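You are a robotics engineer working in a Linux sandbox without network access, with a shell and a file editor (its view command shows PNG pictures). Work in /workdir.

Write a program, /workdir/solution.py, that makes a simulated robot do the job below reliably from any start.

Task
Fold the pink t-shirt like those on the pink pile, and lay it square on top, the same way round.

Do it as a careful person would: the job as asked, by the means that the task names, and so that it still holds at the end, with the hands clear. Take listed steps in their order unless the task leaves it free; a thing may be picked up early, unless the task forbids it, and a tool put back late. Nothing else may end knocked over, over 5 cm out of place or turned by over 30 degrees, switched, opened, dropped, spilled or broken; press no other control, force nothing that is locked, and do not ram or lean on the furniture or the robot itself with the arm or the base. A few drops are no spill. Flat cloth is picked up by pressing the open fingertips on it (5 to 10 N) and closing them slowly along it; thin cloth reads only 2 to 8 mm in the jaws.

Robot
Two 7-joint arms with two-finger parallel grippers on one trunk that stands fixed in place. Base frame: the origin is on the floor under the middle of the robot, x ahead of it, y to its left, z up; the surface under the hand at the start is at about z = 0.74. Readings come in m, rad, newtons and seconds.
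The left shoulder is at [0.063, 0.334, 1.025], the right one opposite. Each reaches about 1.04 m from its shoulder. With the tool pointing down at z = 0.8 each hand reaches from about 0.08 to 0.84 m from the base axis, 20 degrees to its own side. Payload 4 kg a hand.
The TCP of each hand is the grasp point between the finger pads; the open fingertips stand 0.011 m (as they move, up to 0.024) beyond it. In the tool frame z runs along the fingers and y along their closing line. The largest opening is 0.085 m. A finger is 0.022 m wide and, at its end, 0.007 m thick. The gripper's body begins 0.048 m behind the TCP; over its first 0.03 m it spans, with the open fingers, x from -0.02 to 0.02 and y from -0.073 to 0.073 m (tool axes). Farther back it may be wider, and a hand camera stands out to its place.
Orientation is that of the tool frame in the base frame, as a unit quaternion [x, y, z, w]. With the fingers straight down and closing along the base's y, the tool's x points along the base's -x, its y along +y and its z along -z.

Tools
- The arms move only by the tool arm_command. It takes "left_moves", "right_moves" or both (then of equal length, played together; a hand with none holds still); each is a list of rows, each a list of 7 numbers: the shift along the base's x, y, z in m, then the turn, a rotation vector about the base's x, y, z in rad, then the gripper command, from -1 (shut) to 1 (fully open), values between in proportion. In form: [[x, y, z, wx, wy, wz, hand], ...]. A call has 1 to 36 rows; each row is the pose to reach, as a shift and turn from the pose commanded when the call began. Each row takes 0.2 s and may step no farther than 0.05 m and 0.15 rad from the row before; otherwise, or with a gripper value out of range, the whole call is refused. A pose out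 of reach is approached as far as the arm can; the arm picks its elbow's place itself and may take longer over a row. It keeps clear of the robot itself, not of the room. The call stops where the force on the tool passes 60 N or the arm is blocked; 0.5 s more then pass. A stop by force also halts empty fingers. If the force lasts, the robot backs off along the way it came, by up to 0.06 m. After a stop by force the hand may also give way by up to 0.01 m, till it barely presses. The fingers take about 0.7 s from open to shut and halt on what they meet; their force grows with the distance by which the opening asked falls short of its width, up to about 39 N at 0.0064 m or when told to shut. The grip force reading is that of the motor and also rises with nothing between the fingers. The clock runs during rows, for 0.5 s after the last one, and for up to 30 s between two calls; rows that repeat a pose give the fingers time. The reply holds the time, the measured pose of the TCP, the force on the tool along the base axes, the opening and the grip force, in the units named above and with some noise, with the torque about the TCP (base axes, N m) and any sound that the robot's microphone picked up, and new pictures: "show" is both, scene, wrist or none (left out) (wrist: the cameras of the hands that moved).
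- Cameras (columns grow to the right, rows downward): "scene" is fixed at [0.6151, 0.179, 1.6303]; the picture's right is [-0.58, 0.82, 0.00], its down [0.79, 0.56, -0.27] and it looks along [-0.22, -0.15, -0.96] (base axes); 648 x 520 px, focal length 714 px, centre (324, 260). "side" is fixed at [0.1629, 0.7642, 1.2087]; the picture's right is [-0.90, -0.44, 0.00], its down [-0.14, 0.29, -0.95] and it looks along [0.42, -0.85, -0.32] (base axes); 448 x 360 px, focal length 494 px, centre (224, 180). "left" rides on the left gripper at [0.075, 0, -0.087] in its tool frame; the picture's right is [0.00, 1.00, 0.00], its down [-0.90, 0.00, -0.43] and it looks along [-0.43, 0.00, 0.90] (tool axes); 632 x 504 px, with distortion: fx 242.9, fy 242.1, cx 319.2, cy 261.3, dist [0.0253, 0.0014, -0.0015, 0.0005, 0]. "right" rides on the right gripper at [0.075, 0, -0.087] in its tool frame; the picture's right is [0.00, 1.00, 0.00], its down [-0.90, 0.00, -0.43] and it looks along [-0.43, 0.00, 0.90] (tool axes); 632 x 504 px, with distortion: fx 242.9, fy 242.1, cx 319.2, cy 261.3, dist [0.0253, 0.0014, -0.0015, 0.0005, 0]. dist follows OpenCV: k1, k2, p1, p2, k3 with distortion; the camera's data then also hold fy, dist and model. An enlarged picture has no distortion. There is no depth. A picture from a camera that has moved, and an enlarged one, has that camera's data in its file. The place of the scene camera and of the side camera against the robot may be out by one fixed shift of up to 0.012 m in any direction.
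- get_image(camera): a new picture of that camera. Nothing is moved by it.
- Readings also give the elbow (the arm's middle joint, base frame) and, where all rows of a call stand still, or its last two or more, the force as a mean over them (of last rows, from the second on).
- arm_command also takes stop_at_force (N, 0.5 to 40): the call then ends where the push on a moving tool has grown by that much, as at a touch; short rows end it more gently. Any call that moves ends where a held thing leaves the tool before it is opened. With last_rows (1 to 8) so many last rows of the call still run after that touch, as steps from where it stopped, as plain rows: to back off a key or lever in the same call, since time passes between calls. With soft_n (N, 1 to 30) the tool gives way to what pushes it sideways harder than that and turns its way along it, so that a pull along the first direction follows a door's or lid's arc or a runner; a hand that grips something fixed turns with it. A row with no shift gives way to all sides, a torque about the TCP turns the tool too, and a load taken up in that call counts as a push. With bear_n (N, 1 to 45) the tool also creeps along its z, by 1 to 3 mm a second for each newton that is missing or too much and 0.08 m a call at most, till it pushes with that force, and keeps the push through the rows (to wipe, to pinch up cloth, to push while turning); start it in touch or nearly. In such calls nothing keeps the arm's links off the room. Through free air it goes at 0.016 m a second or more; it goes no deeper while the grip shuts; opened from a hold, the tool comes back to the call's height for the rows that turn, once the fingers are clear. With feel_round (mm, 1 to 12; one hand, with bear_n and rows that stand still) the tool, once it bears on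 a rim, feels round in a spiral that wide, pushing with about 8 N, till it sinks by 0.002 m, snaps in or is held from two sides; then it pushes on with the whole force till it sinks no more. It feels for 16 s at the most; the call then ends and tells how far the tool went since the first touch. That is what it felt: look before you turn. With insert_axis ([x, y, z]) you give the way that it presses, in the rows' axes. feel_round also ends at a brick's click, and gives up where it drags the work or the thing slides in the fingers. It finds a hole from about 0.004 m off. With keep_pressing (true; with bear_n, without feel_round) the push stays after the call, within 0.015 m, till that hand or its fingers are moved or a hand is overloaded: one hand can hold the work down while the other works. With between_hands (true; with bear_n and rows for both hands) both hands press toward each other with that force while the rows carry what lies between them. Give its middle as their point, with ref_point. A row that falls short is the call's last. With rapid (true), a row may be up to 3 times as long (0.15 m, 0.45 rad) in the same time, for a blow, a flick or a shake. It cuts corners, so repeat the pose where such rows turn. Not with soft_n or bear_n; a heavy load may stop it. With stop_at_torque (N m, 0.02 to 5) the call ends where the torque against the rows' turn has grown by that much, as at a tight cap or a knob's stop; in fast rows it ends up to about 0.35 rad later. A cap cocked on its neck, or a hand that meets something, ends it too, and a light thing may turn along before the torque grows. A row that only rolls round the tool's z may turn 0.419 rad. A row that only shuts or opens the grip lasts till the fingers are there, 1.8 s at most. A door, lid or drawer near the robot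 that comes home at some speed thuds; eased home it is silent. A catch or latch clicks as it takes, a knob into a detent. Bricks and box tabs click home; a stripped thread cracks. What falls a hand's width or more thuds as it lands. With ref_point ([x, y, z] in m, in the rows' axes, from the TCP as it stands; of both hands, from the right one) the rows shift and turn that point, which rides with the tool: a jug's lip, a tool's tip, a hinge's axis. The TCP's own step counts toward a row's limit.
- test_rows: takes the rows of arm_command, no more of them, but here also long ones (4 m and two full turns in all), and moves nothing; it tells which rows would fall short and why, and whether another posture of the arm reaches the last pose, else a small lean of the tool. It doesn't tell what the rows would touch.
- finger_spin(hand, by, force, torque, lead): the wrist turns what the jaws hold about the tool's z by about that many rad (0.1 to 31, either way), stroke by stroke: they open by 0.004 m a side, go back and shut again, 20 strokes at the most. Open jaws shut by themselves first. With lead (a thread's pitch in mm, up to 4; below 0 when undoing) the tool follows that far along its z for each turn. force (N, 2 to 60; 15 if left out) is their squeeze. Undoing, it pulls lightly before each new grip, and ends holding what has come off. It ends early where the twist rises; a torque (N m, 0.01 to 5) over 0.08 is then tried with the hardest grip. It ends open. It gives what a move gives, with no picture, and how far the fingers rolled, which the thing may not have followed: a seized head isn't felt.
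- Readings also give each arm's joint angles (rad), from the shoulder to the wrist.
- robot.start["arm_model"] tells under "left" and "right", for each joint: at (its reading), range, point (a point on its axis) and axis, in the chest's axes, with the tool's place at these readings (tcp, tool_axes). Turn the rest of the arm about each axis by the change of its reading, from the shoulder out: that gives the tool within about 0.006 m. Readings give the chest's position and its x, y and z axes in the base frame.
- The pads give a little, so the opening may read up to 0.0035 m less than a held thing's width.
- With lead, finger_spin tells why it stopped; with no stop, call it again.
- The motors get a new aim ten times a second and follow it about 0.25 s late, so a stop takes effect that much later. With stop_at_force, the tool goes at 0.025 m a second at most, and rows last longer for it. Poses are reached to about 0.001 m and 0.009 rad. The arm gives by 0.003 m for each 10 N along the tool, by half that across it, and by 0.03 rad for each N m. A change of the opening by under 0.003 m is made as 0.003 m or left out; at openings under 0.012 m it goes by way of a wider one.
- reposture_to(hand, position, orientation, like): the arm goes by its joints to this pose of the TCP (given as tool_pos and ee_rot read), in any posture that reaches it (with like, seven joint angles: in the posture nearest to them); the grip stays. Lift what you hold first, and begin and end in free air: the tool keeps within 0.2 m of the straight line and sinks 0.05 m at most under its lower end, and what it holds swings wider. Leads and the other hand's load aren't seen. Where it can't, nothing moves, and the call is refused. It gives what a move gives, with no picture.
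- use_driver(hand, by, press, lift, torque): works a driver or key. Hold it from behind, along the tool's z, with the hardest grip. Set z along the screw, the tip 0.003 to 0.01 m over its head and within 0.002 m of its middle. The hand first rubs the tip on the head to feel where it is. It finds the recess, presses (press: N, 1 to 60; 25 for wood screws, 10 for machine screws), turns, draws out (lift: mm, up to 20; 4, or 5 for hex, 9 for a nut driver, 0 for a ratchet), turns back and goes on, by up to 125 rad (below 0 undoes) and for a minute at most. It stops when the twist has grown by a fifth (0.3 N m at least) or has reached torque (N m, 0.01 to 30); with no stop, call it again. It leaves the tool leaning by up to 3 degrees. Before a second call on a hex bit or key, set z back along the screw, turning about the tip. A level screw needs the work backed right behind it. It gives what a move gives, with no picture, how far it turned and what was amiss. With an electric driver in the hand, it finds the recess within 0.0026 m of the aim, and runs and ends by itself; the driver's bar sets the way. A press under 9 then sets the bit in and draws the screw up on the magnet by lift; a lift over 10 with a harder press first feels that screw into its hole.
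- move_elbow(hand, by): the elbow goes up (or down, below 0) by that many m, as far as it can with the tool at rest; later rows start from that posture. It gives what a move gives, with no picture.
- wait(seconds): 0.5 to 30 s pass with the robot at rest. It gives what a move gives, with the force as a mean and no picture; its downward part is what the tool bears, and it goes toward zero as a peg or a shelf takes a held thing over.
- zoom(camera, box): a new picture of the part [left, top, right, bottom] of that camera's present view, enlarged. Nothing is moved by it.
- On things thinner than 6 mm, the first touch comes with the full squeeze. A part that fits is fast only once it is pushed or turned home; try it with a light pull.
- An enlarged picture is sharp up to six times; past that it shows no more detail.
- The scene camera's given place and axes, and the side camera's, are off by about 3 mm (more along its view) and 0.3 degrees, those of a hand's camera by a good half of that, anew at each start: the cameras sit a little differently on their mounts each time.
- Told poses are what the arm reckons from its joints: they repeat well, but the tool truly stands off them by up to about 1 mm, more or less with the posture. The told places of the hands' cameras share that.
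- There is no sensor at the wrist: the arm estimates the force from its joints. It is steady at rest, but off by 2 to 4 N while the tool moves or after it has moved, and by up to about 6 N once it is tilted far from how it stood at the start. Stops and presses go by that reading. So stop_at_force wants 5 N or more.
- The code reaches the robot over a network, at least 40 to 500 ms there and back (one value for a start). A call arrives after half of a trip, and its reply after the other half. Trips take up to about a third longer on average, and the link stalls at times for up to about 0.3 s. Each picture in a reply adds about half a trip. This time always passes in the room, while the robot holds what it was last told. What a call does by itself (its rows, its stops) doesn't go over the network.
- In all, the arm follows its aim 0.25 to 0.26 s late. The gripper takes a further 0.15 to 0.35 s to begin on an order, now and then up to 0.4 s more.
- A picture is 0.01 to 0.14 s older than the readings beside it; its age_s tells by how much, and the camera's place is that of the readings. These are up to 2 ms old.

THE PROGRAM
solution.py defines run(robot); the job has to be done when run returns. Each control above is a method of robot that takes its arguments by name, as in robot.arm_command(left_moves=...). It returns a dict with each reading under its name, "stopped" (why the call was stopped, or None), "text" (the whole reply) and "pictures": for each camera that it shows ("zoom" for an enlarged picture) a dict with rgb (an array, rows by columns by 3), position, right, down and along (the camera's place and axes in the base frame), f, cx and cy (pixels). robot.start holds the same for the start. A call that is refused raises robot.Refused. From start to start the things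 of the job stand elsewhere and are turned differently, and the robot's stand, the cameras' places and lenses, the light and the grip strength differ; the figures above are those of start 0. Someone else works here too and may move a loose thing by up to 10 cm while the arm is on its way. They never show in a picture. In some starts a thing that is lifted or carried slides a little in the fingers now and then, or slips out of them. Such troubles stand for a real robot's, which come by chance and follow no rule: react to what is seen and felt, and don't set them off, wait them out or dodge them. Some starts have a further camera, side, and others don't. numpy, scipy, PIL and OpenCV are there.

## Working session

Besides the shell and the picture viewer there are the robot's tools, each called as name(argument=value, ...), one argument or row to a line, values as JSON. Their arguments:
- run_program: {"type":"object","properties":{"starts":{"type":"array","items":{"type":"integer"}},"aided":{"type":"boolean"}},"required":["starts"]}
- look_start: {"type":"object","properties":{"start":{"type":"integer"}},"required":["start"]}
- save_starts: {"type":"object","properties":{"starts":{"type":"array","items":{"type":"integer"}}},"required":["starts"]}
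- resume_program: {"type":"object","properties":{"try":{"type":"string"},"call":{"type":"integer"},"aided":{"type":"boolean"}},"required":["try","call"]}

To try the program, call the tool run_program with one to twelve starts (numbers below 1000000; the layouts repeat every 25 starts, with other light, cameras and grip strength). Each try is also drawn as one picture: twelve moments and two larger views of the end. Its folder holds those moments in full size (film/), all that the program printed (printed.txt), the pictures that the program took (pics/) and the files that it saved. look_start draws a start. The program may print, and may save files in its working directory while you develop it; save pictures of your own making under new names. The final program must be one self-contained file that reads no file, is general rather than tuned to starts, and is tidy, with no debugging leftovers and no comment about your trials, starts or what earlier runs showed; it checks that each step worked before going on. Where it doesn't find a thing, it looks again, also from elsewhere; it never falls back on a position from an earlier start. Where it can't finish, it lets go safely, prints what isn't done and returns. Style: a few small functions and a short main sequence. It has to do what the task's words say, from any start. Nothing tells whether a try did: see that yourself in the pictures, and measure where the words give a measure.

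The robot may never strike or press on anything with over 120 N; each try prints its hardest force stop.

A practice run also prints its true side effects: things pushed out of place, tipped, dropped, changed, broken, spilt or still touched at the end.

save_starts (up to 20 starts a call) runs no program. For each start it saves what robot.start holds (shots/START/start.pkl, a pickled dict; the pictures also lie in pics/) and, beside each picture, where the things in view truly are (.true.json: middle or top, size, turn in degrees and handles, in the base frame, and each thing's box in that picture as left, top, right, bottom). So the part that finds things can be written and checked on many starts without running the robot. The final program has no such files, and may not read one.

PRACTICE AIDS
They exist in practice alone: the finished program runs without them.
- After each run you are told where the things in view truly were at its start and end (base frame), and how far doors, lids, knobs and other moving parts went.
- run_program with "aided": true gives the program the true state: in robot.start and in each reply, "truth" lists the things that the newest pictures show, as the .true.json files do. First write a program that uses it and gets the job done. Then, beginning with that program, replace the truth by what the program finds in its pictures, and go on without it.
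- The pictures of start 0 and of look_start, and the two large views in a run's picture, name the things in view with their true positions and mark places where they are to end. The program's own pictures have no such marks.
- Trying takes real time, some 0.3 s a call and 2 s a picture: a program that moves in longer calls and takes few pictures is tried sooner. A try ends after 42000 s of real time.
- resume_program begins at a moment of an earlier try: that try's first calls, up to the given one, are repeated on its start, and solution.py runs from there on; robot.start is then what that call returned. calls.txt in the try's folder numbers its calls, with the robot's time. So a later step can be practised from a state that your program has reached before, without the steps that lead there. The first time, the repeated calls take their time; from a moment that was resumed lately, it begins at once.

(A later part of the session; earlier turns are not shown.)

run_program(
  starts=[0,2,9,24,5,7,10,13,1,22,4,21],
  aided=true,
)

```text
start 0: the program ran to its end; ended at 273 s after 128 calls; force stops 0; side effects: none; picture: runs/015_start0/film.png
truly, at the start (base frame, m): pink t-shirt middle [0.614, 0.156, 0.766], its own corners (two of the hem, then the upper outer ends) [[0.564, 0.162, 0.742], [0.624, 0.145, 0.767], [0.502, 0.214, 0.742], [0.61, 0.068, 0.741]], the middle of its top edge [0.661, 0.273, 0.743], 20% lying open; folded pink t-shirt middle [0.54, -0.286, 0.771], turned -95.0 degrees
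truly, at the end (base frame, m): pink t-shirt middle [0.539, -0.284, 0.796], its own corners (two of the hem, then the upper outer ends) [[0.648, -0.202, 0.789], [0.654, -0.35, 0.784], [0.576, -0.229, 0.802], [0.55, -0.315, 0.794]], the middle of its top edge [0.654, -0.3, 0.782], 25% lying open
The t-shirt lies folded on the pile.

start 2: the program ran to its end; ended at 252 s after 112 calls; force stops 0; side effects: none; picture: runs/015_start2/film.png
truly, at the start (base frame, m): pink t-shirt middle [0.589, 0.007, 0.766], its own corners (two of the hem, then the upper outer ends) [[0.542, 0.022, 0.742], [0.597, -0.005, 0.767], [0.489, 0.083, 0.742], [0.571, -0.079, 0.741]], the middle of its top edge [0.655, 0.115, 0.743], 20% lying open; folded pink t-shirt middle [0.613, -0.384, 0.771], turned -69.0 degrees; folded pink t-shirt middle [0.621, -0.372, 0.75], turned -72.0 degrees
truly, at the end (base frame, m): pink t-shirt middle [0.616, -0.387, 0.794], its own corners (two of the hem, then the upper outer ends) [[0.714, -0.302, 0.806], [0.757, -0.415, 0.788], [0.645, -0.339, 0.79], [0.643, -0.414, 0.794]], the middle of its top edge [0.72, -0.341, 0.8], 26% lying open
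The t-shirt lies folded on the pile.

start 9: the program ran to its end; ended at 257 s after 118 calls; force stops 0; side effects: none; picture: runs/015_start9/film.png
truly, at the start (base frame, m): pink t-shirt middle [0.489, 0.052, 0.766], its own corners (two of the hem, then the upper outer ends) [[0.456, 0.09, 0.742], [0.489, 0.037, 0.767], [0.443, 0.17, 0.742], [0.428, -0.011, 0.741]], the middle of its top edge [0.601, 0.109, 0.743], 20% lying open; folded pink t-shirt middle [0.5, -0.332, 0.771], turned -81.0 degrees; folded pink t-shirt middle [0.511, -0.32, 0.75], turned -83.0 degrees
truly, at the end (base frame, m): pink t-shirt middle [0.502, -0.334, 0.795], its own corners (two of the hem, then the upper outer ends) [[0.614, -0.244, 0.781], [0.621, -0.392, 0.795], [0.522, -0.261, 0.792], [0.535, -0.371, 0.794]], the middle of its top edge [0.618, -0.318, 0.79], 25% lying open; folded pink t-shirt middle [0.492, -0.332, 0.771], turned -80.0 degrees
The t-shirt lies folded on the pile.

start 24: the program ran to its end; ended at 269 s after 115 calls; force stops 0; side effects: none; picture: runs/015_start24/film.png
truly, at the start (base frame, m): pink t-shirt middle [0.613, 0.024, 0.766], its own corners (two of the hem, then the upper outer ends) [[0.579, 0.06, 0.742], [0.614, 0.009, 0.767], [0.564, 0.139, 0.742], [0.555, -0.042, 0.741]], the middle of its top edge [0.724, 0.084, 0.743], 20% lying open; folded pink t-shirt middle [0.556, -0.338, 0.771], turned -90.0 degrees; folded pink t-shirt middle [0.565, -0.335, 0.75], turned -93.0 degrees
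truly, at the end (base frame, m): pink t-shirt middle [0.559, -0.349, 0.794], its own corners (two of the hem, then the upper outer ends) [[0.691, -0.306, 0.789], [0.671, -0.451, 0.783], [0.58, -0.3, 0.79], [0.584, -0.362, 0.79]], the middle of its top edge [0.673, -0.35, 0.792], 27% lying open
The t-shirt lies folded on the pile.

start 5: the program ran to its end; ended at 258 s after 121 calls; force stops 0; side effects: none; picture: runs/015_start5/film.png
truly, at the start (base frame, m): pink t-shirt middle [0.615, -0.017, 0.766], its own corners (two of the hem, then the upper outer ends) [[0.572, 0.008, 0.742], [0.62, -0.031, 0.767], [0.535, 0.081, 0.742], [0.577, -0.096, 0.741]], the middle of its top edge [0.704, 0.072, 0.743], 20% lying open; folded pink t-shirt middle [0.653, -0.251, 0.771], turned -102.0 degrees; folded pink t-shirt middle [0.663, -0.254, 0.75], turned -105.0 degrees
truly, at the end (base frame, m): pink t-shirt middle [0.656, -0.245, 0.794], its own corners (two of the hem, then the upper outer ends) [[0.778, -0.244, 0.787], [0.753, -0.301, 0.786], [0.711, -0.208, 0.79], [0.684, -0.3, 0.797]], the middle of its top edge [0.776, -0.255, 0.789], 26% lying open
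The t-shirt lies folded on the pile.

start 7: the program ran to its end; ended at 409 s after 181 calls; force stops 1, the hardest at 60 N; side effects: none; picture: runs/015_start7/film.png
truly, at the start (base frame, m): pink t-shirt middle [0.409, 0.217, 0.766], its own corners (two of the hem, then the upper outer ends) [[0.364, 0.24, 0.742], [0.415, 0.203, 0.767], [0.323, 0.309, 0.742], [0.376, 0.135, 0.741]], the middle of its top edge [0.492, 0.311, 0.743], 20% lying open; folded pink t-shirt middle [0.453, -0.207, 0.771], turned -106.0 degrees; folded pink t-shirt middle [0.463, -0.207, 0.75], turned -108.0 degrees
truly, at the end (base frame, m): pink t-shirt middle [0.438, -0.234, 0.794], its own corners (two of the hem, then the upper outer ends) [[0.563, -0.168, 0.783], [0.558, -0.279, 0.787], [0.455, -0.213, 0.792], [0.477, -0.283, 0.799]], the middle of its top edge [0.554, -0.233, 0.789], 26% lying open
Setback: the t-shirt slipped or caught on the way
The t-shirt lies folded on the pile.

start 10: the program ran to its end; ended at 250 s after 121 calls; force stops 0; side effects: none; picture: runs/015_start10/film.png
truly, at the start (base frame, m): pink t-shirt middle [0.473, 0.129, 0.766], its own corners (two of the hem, then the upper outer ends) [[0.432, 0.158, 0.742], [0.477, 0.114, 0.767], [0.402, 0.233, 0.742], [0.428, 0.053, 0.741]], the middle of its top edge [0.569, 0.21, 0.743], 20% lying open; folded pink t-shirt middle [0.449, -0.21, 0.771], turned -76.0 degrees; folded pink t-shirt middle [0.459, -0.197, 0.75], turned -78.0 degrees
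truly, at the end (base frame, m): pink t-shirt middle [0.457, -0.205, 0.795], its own corners (two of the hem, then the upper outer ends) [[0.54, -0.097, 0.782], [0.554, -0.265, 0.786], [0.503, -0.151, 0.79], [0.519, -0.255, 0.806]], the middle of its top edge [0.573, -0.183, 0.772], 27% lying open
The t-shirt lies folded on the pile.

start 13: the program ran to its end; ended at 278 s after 119 calls; force stops 0; side effects: none; picture: runs/015_start13/film.png
truly, at the start (base frame, m): pink t-shirt middle [0.498, 0.027, 0.766], its own corners (two of the hem, then the upper outer ends) [[0.457, 0.054, 0.742], [0.503, 0.012, 0.767], [0.423, 0.127, 0.742], [0.457, -0.051, 0.741]], the middle of its top edge [0.591, 0.112, 0.743], 20% lying open; folded pink t-shirt middle [0.534, -0.262, 0.771], turned -99.0 degrees; folded pink t-shirt middle [0.543, -0.266, 0.75], turned -101.0 degrees
truly, at the end (base frame, m): pink t-shirt middle [0.527, -0.259, 0.795], its own corners (two of the hem, then the upper outer ends) [[0.667, -0.225, 0.787], [0.65, -0.324, 0.793], [0.566, -0.201, 0.793], [0.536, -0.286, 0.793]], the middle of its top edge [0.64, -0.272, 0.795], 25% lying open
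The t-shirt lies folded on the pile.

start 1: the program ran to its end; ended at 232 s after 114 calls; force stops 0; side effects: none; picture: runs/015_start1/film.png
truly, at the start (base frame, m): pink t-shirt middle [0.459, -0.018, 0.766], its own corners (two of the hem, then the upper outer ends) [[0.419, 0.011, 0.742], [0.463, -0.033, 0.767], [0.389, 0.087, 0.742], [0.413, -0.093, 0.741]], the middle of its top edge [0.556, 0.062, 0.743], 20% lying open; folded pink t-shirt middle [0.43, -0.408, 0.771], turned -69.0 degrees; folded pink t-shirt middle [0.439, -0.397, 0.75], turned -72.0 degrees
truly, at the end (base frame, m): pink t-shirt middle [0.431, -0.415, 0.796], its own corners (two of the hem, then the upper outer ends) [[0.509, -0.294, 0.785], [0.526, -0.445, 0.796], [0.458, -0.35, 0.797], [0.467, -0.425, 0.792]], the middle of its top edge [0.542, -0.374, 0.782], 26% lying open; folded pink t-shirt middle [0.43, -0.408, 0.771], turned -69.0 degrees; folded pink t-shirt middle [0.439, -0.397, 0.75], turned -72.0 degrees
The t-shirt lies folded on the pile.

start 22: the program ran to its end; ended at 275 s after 120 calls; force stops 0; side effects: none; picture: runs/015_start22/film.png
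truly, at the start (base frame, m): pink t-shirt middle [0.524, -0.08, 0.766], its own corners (two of the hem, then the upper outer ends) [[0.477, -0.065, 0.742], [0.533, -0.092, 0.767], [0.424, -0.003, 0.742], [0.505, -0.166, 0.741]], the middle of its top edge [0.591, 0.027, 0.743], 20% lying open; folded pink t-shirt middle [0.602, -0.421, 0.771], turned -58.0 degrees; folded pink t-shirt middle [0.607, -0.412, 0.75], turned -61.0 degrees
truly, at the end (base frame, m): pink t-shirt middle [0.615, -0.422, 0.794], its own corners (two of the hem, then the upper outer ends) [[0.683, -0.285, 0.775], [0.735, -0.408, 0.787], [0.638, -0.352, 0.79], [0.658, -0.423, 0.793]], the middle of its top edge [0.721, -0.373, 0.781], 27% lying open; folded pink t-shirt middle [0.602, -0.421, 0.771], turned -58.0 degrees
The t-shirt lies folded on the pile.

start 4: the program ran to its end; ended at 990 s after 424 calls; force stops 0; side effects: none; picture: runs/015_start4/film.png
truly, at the start (base frame, m): pink t-shirt middle [0.528, -0.504, 0.766], its own corners (two of the hem, then the upper outer ends) [[0.483, -0.483, 0.742], [0.535, -0.517, 0.767], [0.438, -0.416, 0.742], [0.499, -0.587, 0.741]], the middle of its top edge [0.607, -0.406, 0.743], 20% lying open; folded pink t-shirt middle [0.616, -0.763, 0.771], turned -80.0 degrees; folded pink t-shirt middle [0.628, -0.751, 0.75], turned -83.0 degrees
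truly, at the end (base frame, m): pink t-shirt middle [0.629, -0.745, 0.792], its own corners (two of the hem, then the upper outer ends) [[0.726, -0.604, 0.742], [0.767, -0.797, 0.787], [0.652, -0.713, 0.787], [0.701, -0.715, 0.786]], the middle of its top edge [0.736, -0.766, 0.789], 30% lying open; thermometer box middle [0.52, 0.66, 0.749], turned 4.0 degrees; folded pink t-shirt middle [0.614, -0.745, 0.771], turned -80.0 degrees; white mailer right inner wall middle [0.492, 0.796, 0.741], turned to 0.0 degrees (shut 90.0, open 0.0); white mailer right wall top middle [0.492, 0.83, 0.741], turned to 0.0 degrees (shut 90.0, open 0.0); folded pink t-shirt middle [0.629, -0.735, 0.75], turned -82.0 degrees; white mailer right front ear middle [0.4, 0.873, 0.741], turned to -0.0 degrees (shut 90.0, open 0.0); white mailer right outer wall middle [0.492, 0.865, 0.741], turned to 0.0 degrees (shut 90.0, open 0.0)
truly, parts that move: white mailer right inner wall turns from 90 (shut) to 0 (open) degrees: 0 at the start, 0 to 0 on the way, 0 at the end; white mailer right wall top turns from 90 (shut) to 0 (open) degrees: 0 at the start, 0 to 0 on the way, 0 at the end; white mailer right front ear turns from 90 (shut) to 0 (open) degrees: -0 at the start, -0 to -0 on the way, -0 at the end; white mailer right outer wall turns from 90 (shut) to 0 (open) degrees: 0 at the start, 0 to 0 on the way, 0 at the end
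Setback: the t-shirt would not lie flat
The t-shirt lies folded on the pile.

start 21: the program ran to its end; ended at 319 s after 140 calls; force stops 0; side effects: none; picture: runs/015_start21/film.png
truly, at the start (base frame, m): pink t-shirt middle [0.435, -0.467, 0.766], its own corners (two of the hem, then the upper outer ends) [[0.39, -0.447, 0.742], [0.442, -0.481, 0.767], [0.345, -0.379, 0.742], [0.406, -0.55, 0.741]], the middle of its top edge [0.514, -0.369, 0.743], 20% lying open; folded pink t-shirt middle [0.4, -0.796, 0.771], turned -81.0 degrees; folded pink t-shirt middle [0.412, -0.784, 0.75], turned -84.0 degrees
truly, at the end (base frame, m): pink t-shirt middle [0.391, -0.78, 0.796], its own corners (two of the hem, then the upper outer ends) [[0.507, -0.696, 0.779], [0.484, -0.82, 0.803], [0.414, -0.718, 0.792], [0.421, -0.827, 0.799]], the middle of its top edge [0.505, -0.772, 0.782], 25% lying open; thermometer box middle [0.37, 0.71, 0.749], turned 4.0 degrees; folded pink t-shirt middle [0.387, -0.777, 0.771], turned -83.0 degrees; folded pink t-shirt middle [0.399, -0.769, 0.75], turned -84.0 degrees; white mailer right inner wall middle [0.342, 0.846, 0.741], turned to 0.0 degrees (shut 90.0, open 0.0)
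truly, parts that move: white mailer right inner wall turns from 90 (shut) to 0 (open) degrees: 0 at the start, 0 to 0 on the way, 0 at the end
The t-shirt lies folded on the pile.
```

```bash
cd /workdir && ls runs | tail -15 && wc -l dev/p_*.py
```

```text
014_start5
014_start7
014_start9
015_start0
015_start1
015_start10
015_start13
015_start2
015_start21
015_start22
015_start24
015_start4
015_start5
015_start7
015_start9
   42 dev/p_debug.py
   74 dev/p_head.py
  284 dev/p_motion.py
  532 dev/p_task.py
    7 dev/p_var.py
  209 dev/p_vision.py
 1148 total
```

```bash
cd /workdir && cat dev/p_head.py dev/p_vision.py
```

```text
"""Shake out the pink t-shirt, fold it like those on the pile and lay it on top."""
import contextlib

import cv2
import numpy as np
from scipy import ndimage, optimize
from scipy.spatial.transform import Rotation

HANDS = ('left', 'right')
OTHER = {'left': 'right', 'right': 'left'}
SIDE = {'left': 1.0, 'right': -1.0}
SHOULDER = {h: np.array([0.063, 0.334 * SIDE[h], 1.025]) for h in HANDS}
UPPER_ARM, FOREARM, WRIST_TO_TCP = 0.421, 0.315, 0.31
OPEN, PINCH = 0.085, 0.04
TABLE = 0.74
UP = np.array([0.0, 0.0, 1.0])

# The top view's grid in the base frame.
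CELL, ORIGIN, GRID = 0.002, np.array([0.1, -1.1]), (520, 1050)

# Half of the t-shirt's outline: across from its middle, and up from its collar.
PATTERN = np.array([(0, -0.019), (0.03, -0.014), (0.0575, 0), (0.067, -0.01), (0.15, -0.047), (0.21, -0.088),
                    (0.269, -0.136), (0.209, -0.2245), (0.168, -0.205), (0.165, -0.475), (0, -0.475)])
FOLDED = np.array([0.205, 0.232])


class Setback(Exception):
    """A step did not work out; the job goes on from a fresh look."""


def unit(v):
    return np.asarray(v, float) / (np.linalg.norm(v) + 1e-12)


def heading(a):
    return np.array([np.cos(a), np.sin(a)])


def angle(v):
    return np.arctan2(v[1], v[0])


def wrap(a, period=2 * np.pi):
    return (a + period / 2) % period - period / 2


def placed(frame, points):
    """Points given across and along a frame (x, y, heading), in the base frame."""
    along = heading(frame[2])
    return frame[:2] + np.asarray(points, float) @ np.array([[along[1], -along[0]], along])


def within(frame, points):
    along = heading(frame[2])
    return (np.asarray(points, float) - frame[:2]) @ np.array([[along[1], -along[0]], along]).T


def both_halves(half):
    return np.vstack([half[::-1] * [-1, 1], half])


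def spaced(corners, step):
    """Points along a chain of straight lines, and the normals to their left."""
    points, normals = [], []
    for a, b in zip(corners[:-1], corners[1:]):
        count = int(round(np.linalg.norm(b - a) / step))
        points += [a + (b - a) * (k + 0.5) / count for k in range(count)]
        normals += [heading(angle(b - a) + np.pi / 2)] * count
    return np.array(points), np.array(normals)


def rectangle(size):
    return np.array([(-1, 1), (1, 1), (1, -1), (-1, -1), (-1, 1)]) * size / 2


# ---------------------------------------------------------------- seeing

def to_cell(points):
    return (np.asarray(points) - ORIGIN) / CELL


def cells_of(mask):
    return np.argwhere(mask) * CELL + ORIGIN


def lookup(field, points):
    return ndimage.map_coordinates(field, np.moveaxis(to_cell(points), -1, 0), order=1, mode='nearest')


def polygon(corners):
    mask = np.zeros(GRID, np.uint8)
    return cv2.fillPoly(mask, [np.round(to_cell(corners)[:, ::-1] * 8).astype(np.int32)], 1, shift=3) > 0


def depth_in(mask):
    """Distance to the mask's edge, positive inside."""
    inside, outside = (cv2.distanceTransform(m.astype(np.uint8), cv2.DIST_L2, 5) for m in (mask, ~mask))
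    return np.where(mask, inside - 0.5, 0.5 - outside).clip(-500, 500) * CELL


def largest(mask):
    labels, count = ndimage.label(mask)
    return labels == 1 + np.argmax(np.bincount(labels.ravel())[1:]) if count else mask


def contour(mask):
    chains, _ = cv2.findContours(mask.astype(np.uint8), cv2.RETR_EXTERNAL, cv2.CHAIN_APPROX_NONE)
    return max(chains, key=len)[:, 0, ::-1] * CELL + ORIGIN


def area(mask):
    return mask.sum() * CELL ** 2


def from_above(picture, z):
    """A hand camera's picture laid on the plane at height z, and how well it shows each cell."""
    axes = np.array([picture['right'], picture['down'], picture['along']], np.float32)
    cells = np.moveaxis(np.indices(GRID), 0, -1) * CELL + ORIGIN
    rays = (np.dstack([cells, np.full(GRID, z)]) - picture['position']).astype(np.float32)
    x, y, depth = np.moveaxis(rays @ axes.T, -1, 0)
    x, y = (np.clip(v / np.maximum(depth, 1e-3), -3, 3) for v in (x, y))
    k1, k2, p1, p2, k3 = picture.get('dist', np.zeros(5))
    r2 = x * x + y * y
    radial = 1 + r2 * (k1 + r2 * (k2 + r2 * k3))
    column = picture['cx'] + picture['f'] * (x * radial + 2 * p1 * x * y + p2 * (r2 + 2 * x * x))
    row = picture['cy'] + picture.get('fy', picture['f']) * (y * radial + p1 * (r2 + 2 * y * y) + 2 * p2 * x * y)
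    clear_of_fingers = y < 0.13
    seen = (depth > 0.05) & (column > 2) & (column < picture['rgb'].shape[1] - 3) & (row > 2) & clear_of_fingers
    rgb = cv2.remap(picture['rgb'].astype(np.float32), column.astype(np.float32), row.astype(np.float32),
                    cv2.INTER_LINEAR)
    return cv2.GaussianBlur(rgb, (0, 0), 0.7), seen * np.abs(rays[..., 2]) / np.linalg.norm(rays, axis=2)


def pinkness(rgb):
    return (rgb[..., 0] + rgb[..., 2] - 2 * rgb[..., 1]) / (rgb.sum(axis=-1) + 30)


def hidden_by(pile, eye, z):
    """The cells at height z that the pile (x, y, heading, top) covers for an eye."""
    base = placed(pile, rectangle(FOLDED + 0.04))
    top = eye[:2] + (base - eye[:2]) * (eye[2] - z) / (eye[2] - pile[3])
    return polygon(cv2.convexHull(np.vstack([base, top]).astype(np.float32))[:, 0])


class View:
    """Where pink cloth lies, pieced together from pictures."""

    def __init__(self, pictures, z=TABLE + 0.005, pile=None):
        best, self.pink = np.zeros(GRID), np.zeros(GRID, bool)
        for picture in pictures:
            rgb, quality = from_above(picture, z)
            if pile is not None:
                quality[hidden_by(pile, picture['position'], z)] = 0
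            self.pink = np.where(quality > best, pinkness(rgb) > 0.115, self.pink)
            best = np.maximum(best, quality)
        self.seen = best > 0
        self.cloth = ndimage.binary_opening(ndimage.binary_fill_holes(self.pink))
        self.printed = self.cloth & ~self.pink


def find_table(pictures):
    """The convex patch of table colour around the pink things."""
    found = np.zeros(GRID, bool)
    for picture in pictures:
        rgb, quality = from_above(picture, TABLE)
        away = -depth_in(ndimage.binary_opening((pinkness(rgb) > 0.115) & (quality > 0), iterations=4))
        around = (away > 0.02) & (away < 0.05) & (quality > 0)
        if around.any():
            ratio = rgb / np.median(rgb[around], axis=0)
            smooth = ndimage.gaussian_gradient_magnitude(np.log(rgb.sum(axis=2) + 10), 2) < 0.02
            alike = (ratio.min(axis=2) > 0.6) & (np.ptp(ratio, axis=2) < 0.16) & smooth & (quality > 0)
            labels, _ = ndimage.label(ndimage.binary_opening(alike, iterations=3))
            votes = np.bincount(labels[around], minlength=2)[1:]
            found |= ndimage.binary_dilation(labels == 1 + np.argmax(votes), iterations=3)
    if not found.any():
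        raise Setback('the table is not in sight')
    return polygon(cv2.convexHull(cells_of(found).astype(np.float32))[:, 0])


def misfit(depth, points, normals):
    """How far each point of an outline lies from a cloth's edge that faces the same way."""
    return np.max([np.abs(lookup(depth, points + normals * by) + by) for by in (-0.008, 0.008)], axis=0)


def outline_cost(depth, frames, points, normals, tolerance):
    """For each frame, the mean misfit of an outline that is laid in it."""
    frames = np.atleast_2d(frames)
    turns = np.array([[np.sin(frames[:, 2]), -np.cos(frames[:, 2])], heading(frames[:, 2])])
    spots, faces = (np.einsum('pi,ijf->fpj', v, turns) for v in (points, normals))
    return np.minimum(misfit(depth, spots + frames[:, None, :2], faces), tolerance).mean(axis=1)


def fit_outline(mask, corners, tolerance=0.015, near=None):
    """The frame that lays an outline best on the mask's edge, anywhere or near a given frame, and its mean misfit."""
    depth, (points, normals) = depth_in(mask), spaced(corners, 0.008)
    guesses = [near]
    if near is None:
        edge = np.vstack([chain[::4, 0, ::-1] for chain in cv2.findContours(
            mask.astype(np.uint8), cv2.RETR_EXTERNAL, cv2.CHAIN_APPROX_NONE)[0]]) * CELL + ORIGIN
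        facing = angle([-lookup(slope, edge) for slope in np.gradient(ndimage.gaussian_filter(depth, 4))])
        frames = np.array([(*(spot - placed(np.array([0, 0, turn]), point)), turn)
                           for spot, face in zip(edge, facing) for point, normal in zip(points[::7], normals[::7])
                           for turn in face - angle(normal) + np.pi / 2 + np.array([-0.1, 0.1])])
        guesses = frames[np.argsort(outline_cost(depth, frames, points[::3], normals[::3], tolerance))[:16]]
    steps = np.vstack([np.zeros(3), np.diag([0.008, 0.008, 0.04])])
    best = min((optimize.minimize(lambda frame: outline_cost(depth, frame, points, normals, tolerance)[0], guess,
                                  method='Nelder-Mead', options={'initial_simplex': guess + steps, 'xatol': 3e-4})
                for guess in guesses), key=lambda fit: fit.fun)
    return np.array([*best.x[:2], wrap(best.x[2])]), best.fun


def box_around(mask, way=0.0):
    """The frame and size of the least rectangle around a mask, headed as nearly as can be along a direction."""
    middle, size, turn = cv2.minAreaRect(cells_of(mask).astype(np.float32))
    quarters = np.round(wrap(way - np.radians(turn + 90)) / (np.pi / 2))
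    return (np.array([*middle, wrap(np.radians(turn + 90) + quarters * np.pi / 2)]),
            np.array(size[::-1] if quarters % 2 else size) + CELL)


def find_folded(view):
    """The frame of a folded t-shirt, headed for its collar: the print lies away from that."""
    if area(view.cloth) > 0.03:
        frame, error = fit_outline(view.cloth, rectangle(np.full(2, FOLDED.mean())), 0.02)
        core = (depth_in(view.cloth) > 0.07) & polygon(placed(frame, rectangle(FOLDED - 0.08)))
        mask = view.cloth & (depth_in(core) > -0.078)
        if error < 0.014 and area(view.printed & mask) > 4e-4:
            return box_around(mask, angle(box_around(mask)[0][:2] - cells_of(view.printed & mask).mean(axis=0)))[0]
    raise Setback('the pile is not in sight')


def height_of_print(pictures, frame):
    """The height at which two pictures agree on the print inside a frame."""
    patch = polygon(placed(frame, rectangle(FOLDED - 0.05)))
    low, high = TABLE, TABLE + 0.1
    for _ in range(2):
        heights = np.linspace(low, high, 9)
        scores = [np.corrcoef([pinkness(from_above(p, z)[0][patch]) for p in pictures])[0, 1] for z in heights]
        z = heights[np.argmax(scores)]
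        low, high = z - 0.01, z + 0.01
    return z


def protrusions(mask):
    """Tips that stand out of a heap, with their headings; those set off by notches, as a sleeve is, come first."""
    beyond = -depth_in(depth_in(mask) > min(0.035, 0.8 * depth_in(mask).max())) - 0.035
    notches = (depth_in(depth_in(mask) > -0.04) > 0.042) & ~mask
    labels, count = ndimage.label(mask & (beyond > 0.004))
    found = []
    for part in (labels == label for label in range(1, count + 1)):
        if area(part) > 1e-4:
            cells, out = cells_of(part), beyond[part]
            tip, root = cells[out > out.max() - 0.006].mean(axis=0), cells[out < out.min() + 0.004].mean(axis=0)
            root = root if np.linalg.norm(tip - root) > 0.005 else cells_of(mask).mean(axis=0)
            found.append((area(part) * (area(notches & (depth_in(part) > -0.03)) + 2e-5), tip, angle(tip - root)))
    return [(tip, way) for _, tip, way in sorted(found, key=lambda f: -f[0])]


def farthest(mask, near, way, radius):
    """The point of the mask's edge, within a radius of a place, that lies farthest along a direction."""
    edge = contour(mask)
    edge = edge[np.linalg.norm(edge - near, axis=1) < radius]
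    if not len(edge):
        raise Setback('a corner of the t-shirt is not where it belongs')
    return edge[np.argmax(edge @ way)]


def edge_near(mask, point, way):
    """Where the mask's edge crosses the line through a point, going along a direction."""
    steps = np.arange(-0.05, 0.05, 0.001)
    inside = lookup(mask.astype(float), point + steps[:, None] * way) > 0.5
    if not inside.any():
        raise Setback('an edge of the t-shirt is not where it belongs')
    return point + steps[inside].max() * way


def shows_front(view, frame):
    return area(view.printed & polygon(placed(frame, rectangle(np.array([0.16, 0.13])) + (0, -0.14)))) > 4e-4


def matches(mask, frame, corners):
    """The share of a stretch of the outline that lies on the mask's edge."""
    points, normals = spaced(corners, 0.004)
    return np.mean(misfit(depth_in(mask), placed(frame, points), placed(frame, normals) - frame[:2]) < 0.015)
```

```bash
cd /workdir && cat dev/p_motion.py
```

```text
# ---------------------------------------------------------------- moving
# A pose is x, y, z of the shut fingertips, the heading of the hand's camera, the lean of the fingers toward
# x and y, and the opening.

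TIP = 0.0245
ELBOW = 13
ELBOW_UP = [-0.68, 0.4, 0.0, 1.25, 0.0, 1.5, 0.0]


def leaning(by):
    """The rotation that swings fingers from straight down toward a level direction, by its length."""
    return Rotation.from_rotvec(np.asarray(by) @ [[0, -1, 0], [1, 0, 0]])


def rotation(pose):
    return leaning(pose[..., 4:6]) * Rotation.from_rotvec(pose[..., 3:4] * UP) * Rotation.from_quat([1, 0, 0, 0])


def poses_of(tip, turns, near_yaw, opening):
    """The poses that have these rotations, with their headings as near as can be to a given one."""
    z = np.atleast_2d(turns.apply(UP))
    lean = (heading(angle(z.T)) * np.arccos(np.clip(-z[:, 2], -1, 1))).T
    yaw = near_yaw + wrap(angle((leaning(-lean) * turns).apply([1, 0, 0]).T) - near_yaw)
    return np.c_[np.tile(tip, (len(z), 1)), yaw, lean, np.full(len(z), opening)]


def tcp(pose):
    return pose[:3] - TIP * rotation(pose).apply(UP)


def shifted(pose, by=(0, 0, 0), opening=None):
    return np.array([*(pose[:3] + by), *pose[3:6], pose[6] if opening is None else opening])


def azimuth(hand, point):
    return angle(np.asarray(point[:2]) - SHOULDER[hand][:2])


def distance(hand, point):
    return np.linalg.norm(np.asarray(point)[..., :2] - SHOULDER[hand][:2], axis=-1)


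def arm_shape(hand, poses):
    """For each pose, the reach that is left (below zero if out of reach) and balls that enclose the arm, elbow up."""
    poses = np.atleast_2d(poses)
    x, y, z = np.moveaxis(rotation(poses).as_matrix(), 2, 0)
    tip, shoulder = poses[:, :3], SHOULDER[hand]
    wrist = tip - (TIP + WRIST_TO_TCP) * z
    span = np.linalg.norm(wrist - shoulder, axis=1)
    rise = np.arcsin((wrist - shoulder)[:, 2] / span) + np.arccos(
        np.clip((UPPER_ARM ** 2 + span ** 2 - FOREARM ** 2) / (2 * UPPER_ARM * span), -1, 1))
    elbow = shoulder + UPPER_ARM * np.c_[(heading(angle((wrist - shoulder).T)) * np.cos(rise)).T, np.sin(rise)]
    bend = np.arccos(np.clip(np.sum((wrist - elbow) * z, axis=1) / FOREARM, -1, 1))
    balls = [(tip - 0.03 * z, 0.02 + poses[:, 6] / 2), (tip - 0.11 * z + 0.075 * x, 0.035),
             (tip - 0.2 * z + 0.05 * x, 0.045)]
    balls += [(tip - 0.09 * z + side * y, 0.035) for side in (-0.035, 0.035)]
    balls += [(tip - back * z, 0.05) for back in (0.15, 0.21, 0.27)]
    balls += [(p, 0.052) for p in (*np.linspace(wrist, elbow, 6), *np.linspace(elbow, shoulder, 6)[1:4])]
    balls += [(np.broadcast_to(shoulder, tip.shape), 0.09)]
    return (np.min([0.72 - span, span - 0.25, (1.95 - bend) * 0.3, (1.42 - rise) * 0.2], axis=0),
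            np.stack([np.c_[middle, np.broadcast_to(radius, len(poses))] for middle, radius in balls], axis=1))


def gaps_between(left, right):
    """The clearance of each shape of one arm from each shape of the other."""
    left, right = left[:, None, :, None], right[None, :, None, :]
    return np.min(np.linalg.norm(left[..., :3] - right[..., :3], axis=-1) - left[..., 3] - right[..., 3], axis=(2, 3))


def cheapest(options):
    """Of the (cost, pose) options of each hand, the best that are in reach and keep the arms apart, and their cost."""
    short = {}
    for hand, listed in options.items():
        costs, poses = map(np.array, zip(*listed))
        slack, balls = arm_shape(hand, poses)
        costs = costs + 200 * np.maximum(0, 0.008 - slack)
        best = np.argsort(costs)[:80]
        short[hand] = costs[best], poses[best], balls[best]
    if len(short) == 1:
        return {hand: short[hand][1][0]}, short[hand][0][0]
    left, right = short['left'], short['right']
    total = left[0][:, None] + right[0] + 60 * np.maximum(0, 0.035 - gaps_between(left[2], right[2]))
    i, j = np.unravel_index(np.argmin(total), total.shape)
    return {'left': left[1][i], 'right': right[1][j]}, total[i, j]


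def choose(options):
    return cheapest(options)[0]


def pinch_options(hand, point, closing, z=TABLE, opening=PINCH, then=0.0, askew=1.0):
    """Poses with both fingertips on the surface, leaving the wrist room for a turn; askew or leaning ones cost."""
    options = []
    for turn in np.arange(-1.5, 1.51, 0.15):
        for flip in (0, np.pi, -np.pi):
            roll = wrap(closing + np.pi / 2 + turn - azimuth(hand, point), np.pi) + flip
            yaw, most = azimuth(hand, point) + roll, max(abs(roll), abs(roll + then))
            for lean in np.arange(-0.4, 0.95, 0.1) if most < 2.45 else ():
                back = 0.011 * np.cos(lean) * np.clip(lean / 0.3, -1, 1)
                pose = [*(point + back * heading(yaw)), z + 0.011 * abs(np.sin(lean)), yaw, *(lean * heading(yaw))]
                options.append((askew * abs(turn) + 0.6 * abs(lean) + 0.1 * most, np.array([*pose, opening])))
    return options


def hold_options(hand, point, yaw, lean=(0, 0), opening=0.0):
    """Poses with the fingertips at a point; departing from the lean that is asked for costs."""
    out = heading(azimuth(hand, point))
    yaw = azimuth(hand, point) + np.clip(yaw - azimuth(hand, point), -2.5, 2.5)
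    return [(np.hypot(more, aside), np.array([*point, yaw, *(lean + more * out - aside * np.array([0, SIDE[hand]])),
                                              opening]))
            for more in np.arange(-0.6, 1.7, 0.1) for aside in (-0.6, -0.3, 0, 0.2, 0.4)]


def untwisted(grips, points, turn, along, pitch):
    """Poses that carry two grips on an edge to these points, and their cost.

    For reach, both hands rather pitch farther about the edge than twist the cloth in its plane.
    """
    twists, plans = np.arange(-1.2, 1.21, 0.1), []
    sideways = leaning(twists[:, None] * (along[1], -along[0])) * Rotation.from_rotvec(turn * UP)
    for more in np.arange(-pitch, 1.25 - pitch, 0.1):
        options = {}
        for hand, grip in grips.items():
            poses = poses_of(points[hand], leaning((pitch + more) * along) * sideways * rotation(grip), grip[3] + turn, 0)
            overwound = np.maximum(0, np.abs(poses[:, 3] - azimuth(hand, points[hand])) - 2.5)
            options[hand] = list(zip(2 * np.abs(twists) + 3 * overwound, poses))
        poses, cost = cheapest(options)
        plans.append((poses, cost + V['pitch_cost'] * abs(more)))
    return min(plans, key=lambda plan: plan[1])


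def view_pose(hand, target, height=0.4, yaw=None):
    """A pose from which the hand's camera has the target in the middle of what the fingers leave free."""
    out = heading(azimuth(hand, target))
    yaw = angle(out) if yaw is None else yaw
    return choose({hand: [(abs(lean), np.array([*(target[:2] - out * height * np.tan(lean)), TABLE + height, yaw,
                                                *(lean * out), OPEN])) for lean in np.arange(-0.4, 1, 0.05)]})[hand]


def rest_pose(hand):
    return np.array([0.42, 0.62 * SIDE[hand], 1.08, 0.6 * SIDE[hand], 0, 0, OPEN])


class Arms:
    """Both arms, moved through poses in the base frame."""

    def __init__(self, robot):
        self.robot, self.reply = robot, robot.start
        self.pose = {hand: self.measured(hand, self.reply[hand + '_grip_width']) for hand in HANDS}

    def measured(self, hand, opening):
        turn = Rotation.from_quat(self.reply[hand + '_ee_rot'])
        tip = self.reply[hand + '_tool_pos'] + TIP * turn.apply(UP)
        wrist_roll = sum(self.reply[hand + '_joint angles'][4::2])
        return poses_of(tip, turn, azimuth(hand, tip) - SIDE[hand] * wrist_roll, opening)[0]

    def holds(self, hand):
        return self.pose[hand][6] == 0 and 0.0008 < self.reply[hand + '_grip_width'] < 0.02

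    def play(self, rows, **options):
        """One call through a pose per row; tells whether it ran to its end."""
        moves = {}
        for hand, poses in rows.items():
            start, back = tcp(self.pose[hand]), rotation(self.pose[hand]).inv()
            moves[hand + '_moves'] = [np.r_[tcp(p) - start, (rotation(p) * back).as_rotvec(),
                                            np.clip(2 * p[6] / OPEN - 1, -1, 1)].tolist() for p in poses]
        self.reply = self.robot.arm_command(**moves, **options)
        for hand, poses in rows.items():
            reached = self.measured(hand, poses[-1][6])
            astray = np.linalg.norm((reached - poses[-1])[:6] * (1, 1, 1, 0.08, 0.08, 0.08)) > 0.006
            self.pose[hand] = reached if astray or self.reply['stopped'] or 'bear_n' in options else poses[-1]
        return not self.reply['stopped']

    def move(self, *ways, speed=0.22, pause=0, **options):
        """Through way points, each a pose for one hand or both, at about that speed."""
        rapid = speed > 0.23
        last = {hand: self.pose[hand] for way in ways for hand in way}
        rows = {hand: [] for hand in last}
        for way in ways:
            goal = {**last, **way}
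            count = max(max(np.linalg.norm((goal[h] - last[h])[:3]) / (0.2 * speed),
                            (abs(goal[h][3] - last[h][3]) + np.linalg.norm((goal[h] - last[h])[4:6]))
                            / (0.25 if rapid else 0.14), 1) for h in last)
            for hand in last:
                rows[hand] += list(np.linspace(last[hand], goal[hand], int(np.ceil(count)) + 1)[1:])
            last = goal
        for hand in last:
            rows[hand] += [last[hand]] * pause
        if rapid:
            options['rapid'] = True
        for first in range(0, len(rows[hand]), 36):
            part = {hand: poses[first:first + 36] for hand, poses in rows.items()}
            if not self.play(part, **options):
                return False
            if any(self.pose[hand] is not poses[-1] for hand, poses in part.items()):
                break
        return True

    def carry(self, *ways, **options):
        """Move with cloth in the fingers, past a way point that falls short, and check that the cloth stays."""
        holding = [hand for hand in HANDS if self.pose[hand][6] == 0]
        while ways:
            if not self.move(*ways, **options) or not all(map(self.holds, holding)):
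                raise Setback('the t-shirt slipped or caught on the way')
            ways = ways[1 + np.argmin([sum(np.linalg.norm((self.pose[h] - way[h])[:3]) for h in way) for way in ways]):]

    def clearance(self, ways):
        """The least gap between the arms on their way through way points."""
        last, gaps = self.pose, []
        for way in ways:
            goal = {**last, **way}
            gaps += list(np.diag(gaps_between(*(arm_shape(h, np.linspace(last[h], goal[h], 10))[1] for h in HANDS))))
            last = goal
        return min(gaps)

    def straighten(self, hand):
        """Take an arm whose joints have run to their ends back to its rest, elbow up."""
        self.move({hand: shifted(self.pose[hand], max(0, TABLE + 0.25 - self.pose[hand][2]) * UP)})
        try:
            self.reply = self.robot.reposture_to(
                hand=hand, position=tcp(rest_pose(hand)).tolist(), orientation=rotation(rest_pose(hand)).as_quat().tolist(),
                like=ELBOW_UP)
        except self.robot.Refused:
            return
        self.pose[hand] = self.measured(hand, self.pose[hand][6])

    def lift_elbows(self, hands):
        """Bring back elbows that have swung far aside."""
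        for hand in hands:
            off = arm_shape(hand, self.pose[hand])[1][0, ELBOW, :3] - self.reply[hand + '_elbow']
            if np.linalg.norm(off) > 0.13 and off[2] > 0.02:
                self.reply = self.robot.move_elbow(hand=hand, by=off[2] + 0.02)

    def short_of(self, poses, by):
        return [hand for hand, pose in poses.items() if np.linalg.norm((self.pose[hand] - pose)[:3]) > by]

    def go(self, poses):
        """Take empty hands to poses in free air, one after the other if they would meet."""
        for hand in poses:
            if abs(self.reply[hand + '_joint angles'][4]) > 1.9:
                self.straighten(hand)
        for attempt in range(3):
            orders = [[poses]] + [[{h: poses[h]} for h in hands if h in poses] for hands in (HANDS, HANDS[::-1])]
            self.move(*max(orders, key=lambda ways: min(0.02, self.clearance(ways))), speed=0.5)
            self.lift_elbows(poses)
            astray = self.short_of(poses, 0.02)
            if not astray:
                return
            for hand in astray if attempt == 1 else ():
                self.straighten(hand)
        raise Setback('a hand did not get where it was sent')

    def pinch(self, poses, inward=(0, 0), sweep=False):
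        """Press the open fingertips on the cloth and close them inward along it, farther in where they get nothing."""
        self.go({hand: shifted(pose, 0.08 * UP) for hand, pose in poses.items()})
        for _ in range(3):
            if not self.move(*({hand: shifted(pose, height * UP) for hand, pose in poses.items()}
                               for height in (0.03, 0.006))):
                raise Setback('a hand met something on its way down')
            rows = {}
            for hand in poses:
                pose, closing = self.pose[hand], heading(self.pose[hand][3] + np.pi / 2)
                shift = np.array([*(closing * (closing @ inward) * pose[6] / 2), 0])
                rows[hand] = [pose] * 2 + [shifted(pose, part * shift, 0) for part in ((0.1, 0.5, 1, 1) if sweep else (0,))]
            self.play(rows, bear_n=7)
            poses = {hand: pose for hand, pose in poses.items() if not self.holds(hand)}
            if not poses:
                return
            self.move({hand: shifted(pose, 0.03 * UP) for hand, pose in poses.items()})
            poses = {hand: shifted(pose, (*(0.012 * np.array(inward)), 0)) for hand, pose in poses.items()}
        raise Setback('the fingers closed on nothing')

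    def release(self, hands=HANDS):
        """Open the fingers and draw them out along their length."""
        opened = {hand: shifted(self.pose[hand], opening=0.035) for hand in hands}
        self.move(opened)
        self.move(choose({hand: hold_options(hand, pose[:3] + 0.04 * (UP - rotation(pose).apply(UP)), pose[3], pose[4:6], pose[6])
                          for hand, pose in opened.items()}))

    def pictures(self, poses):
        self.go(poses)
        return [self.robot.get_image(camera=hand)['pictures'][hand] for hand in poses]
```

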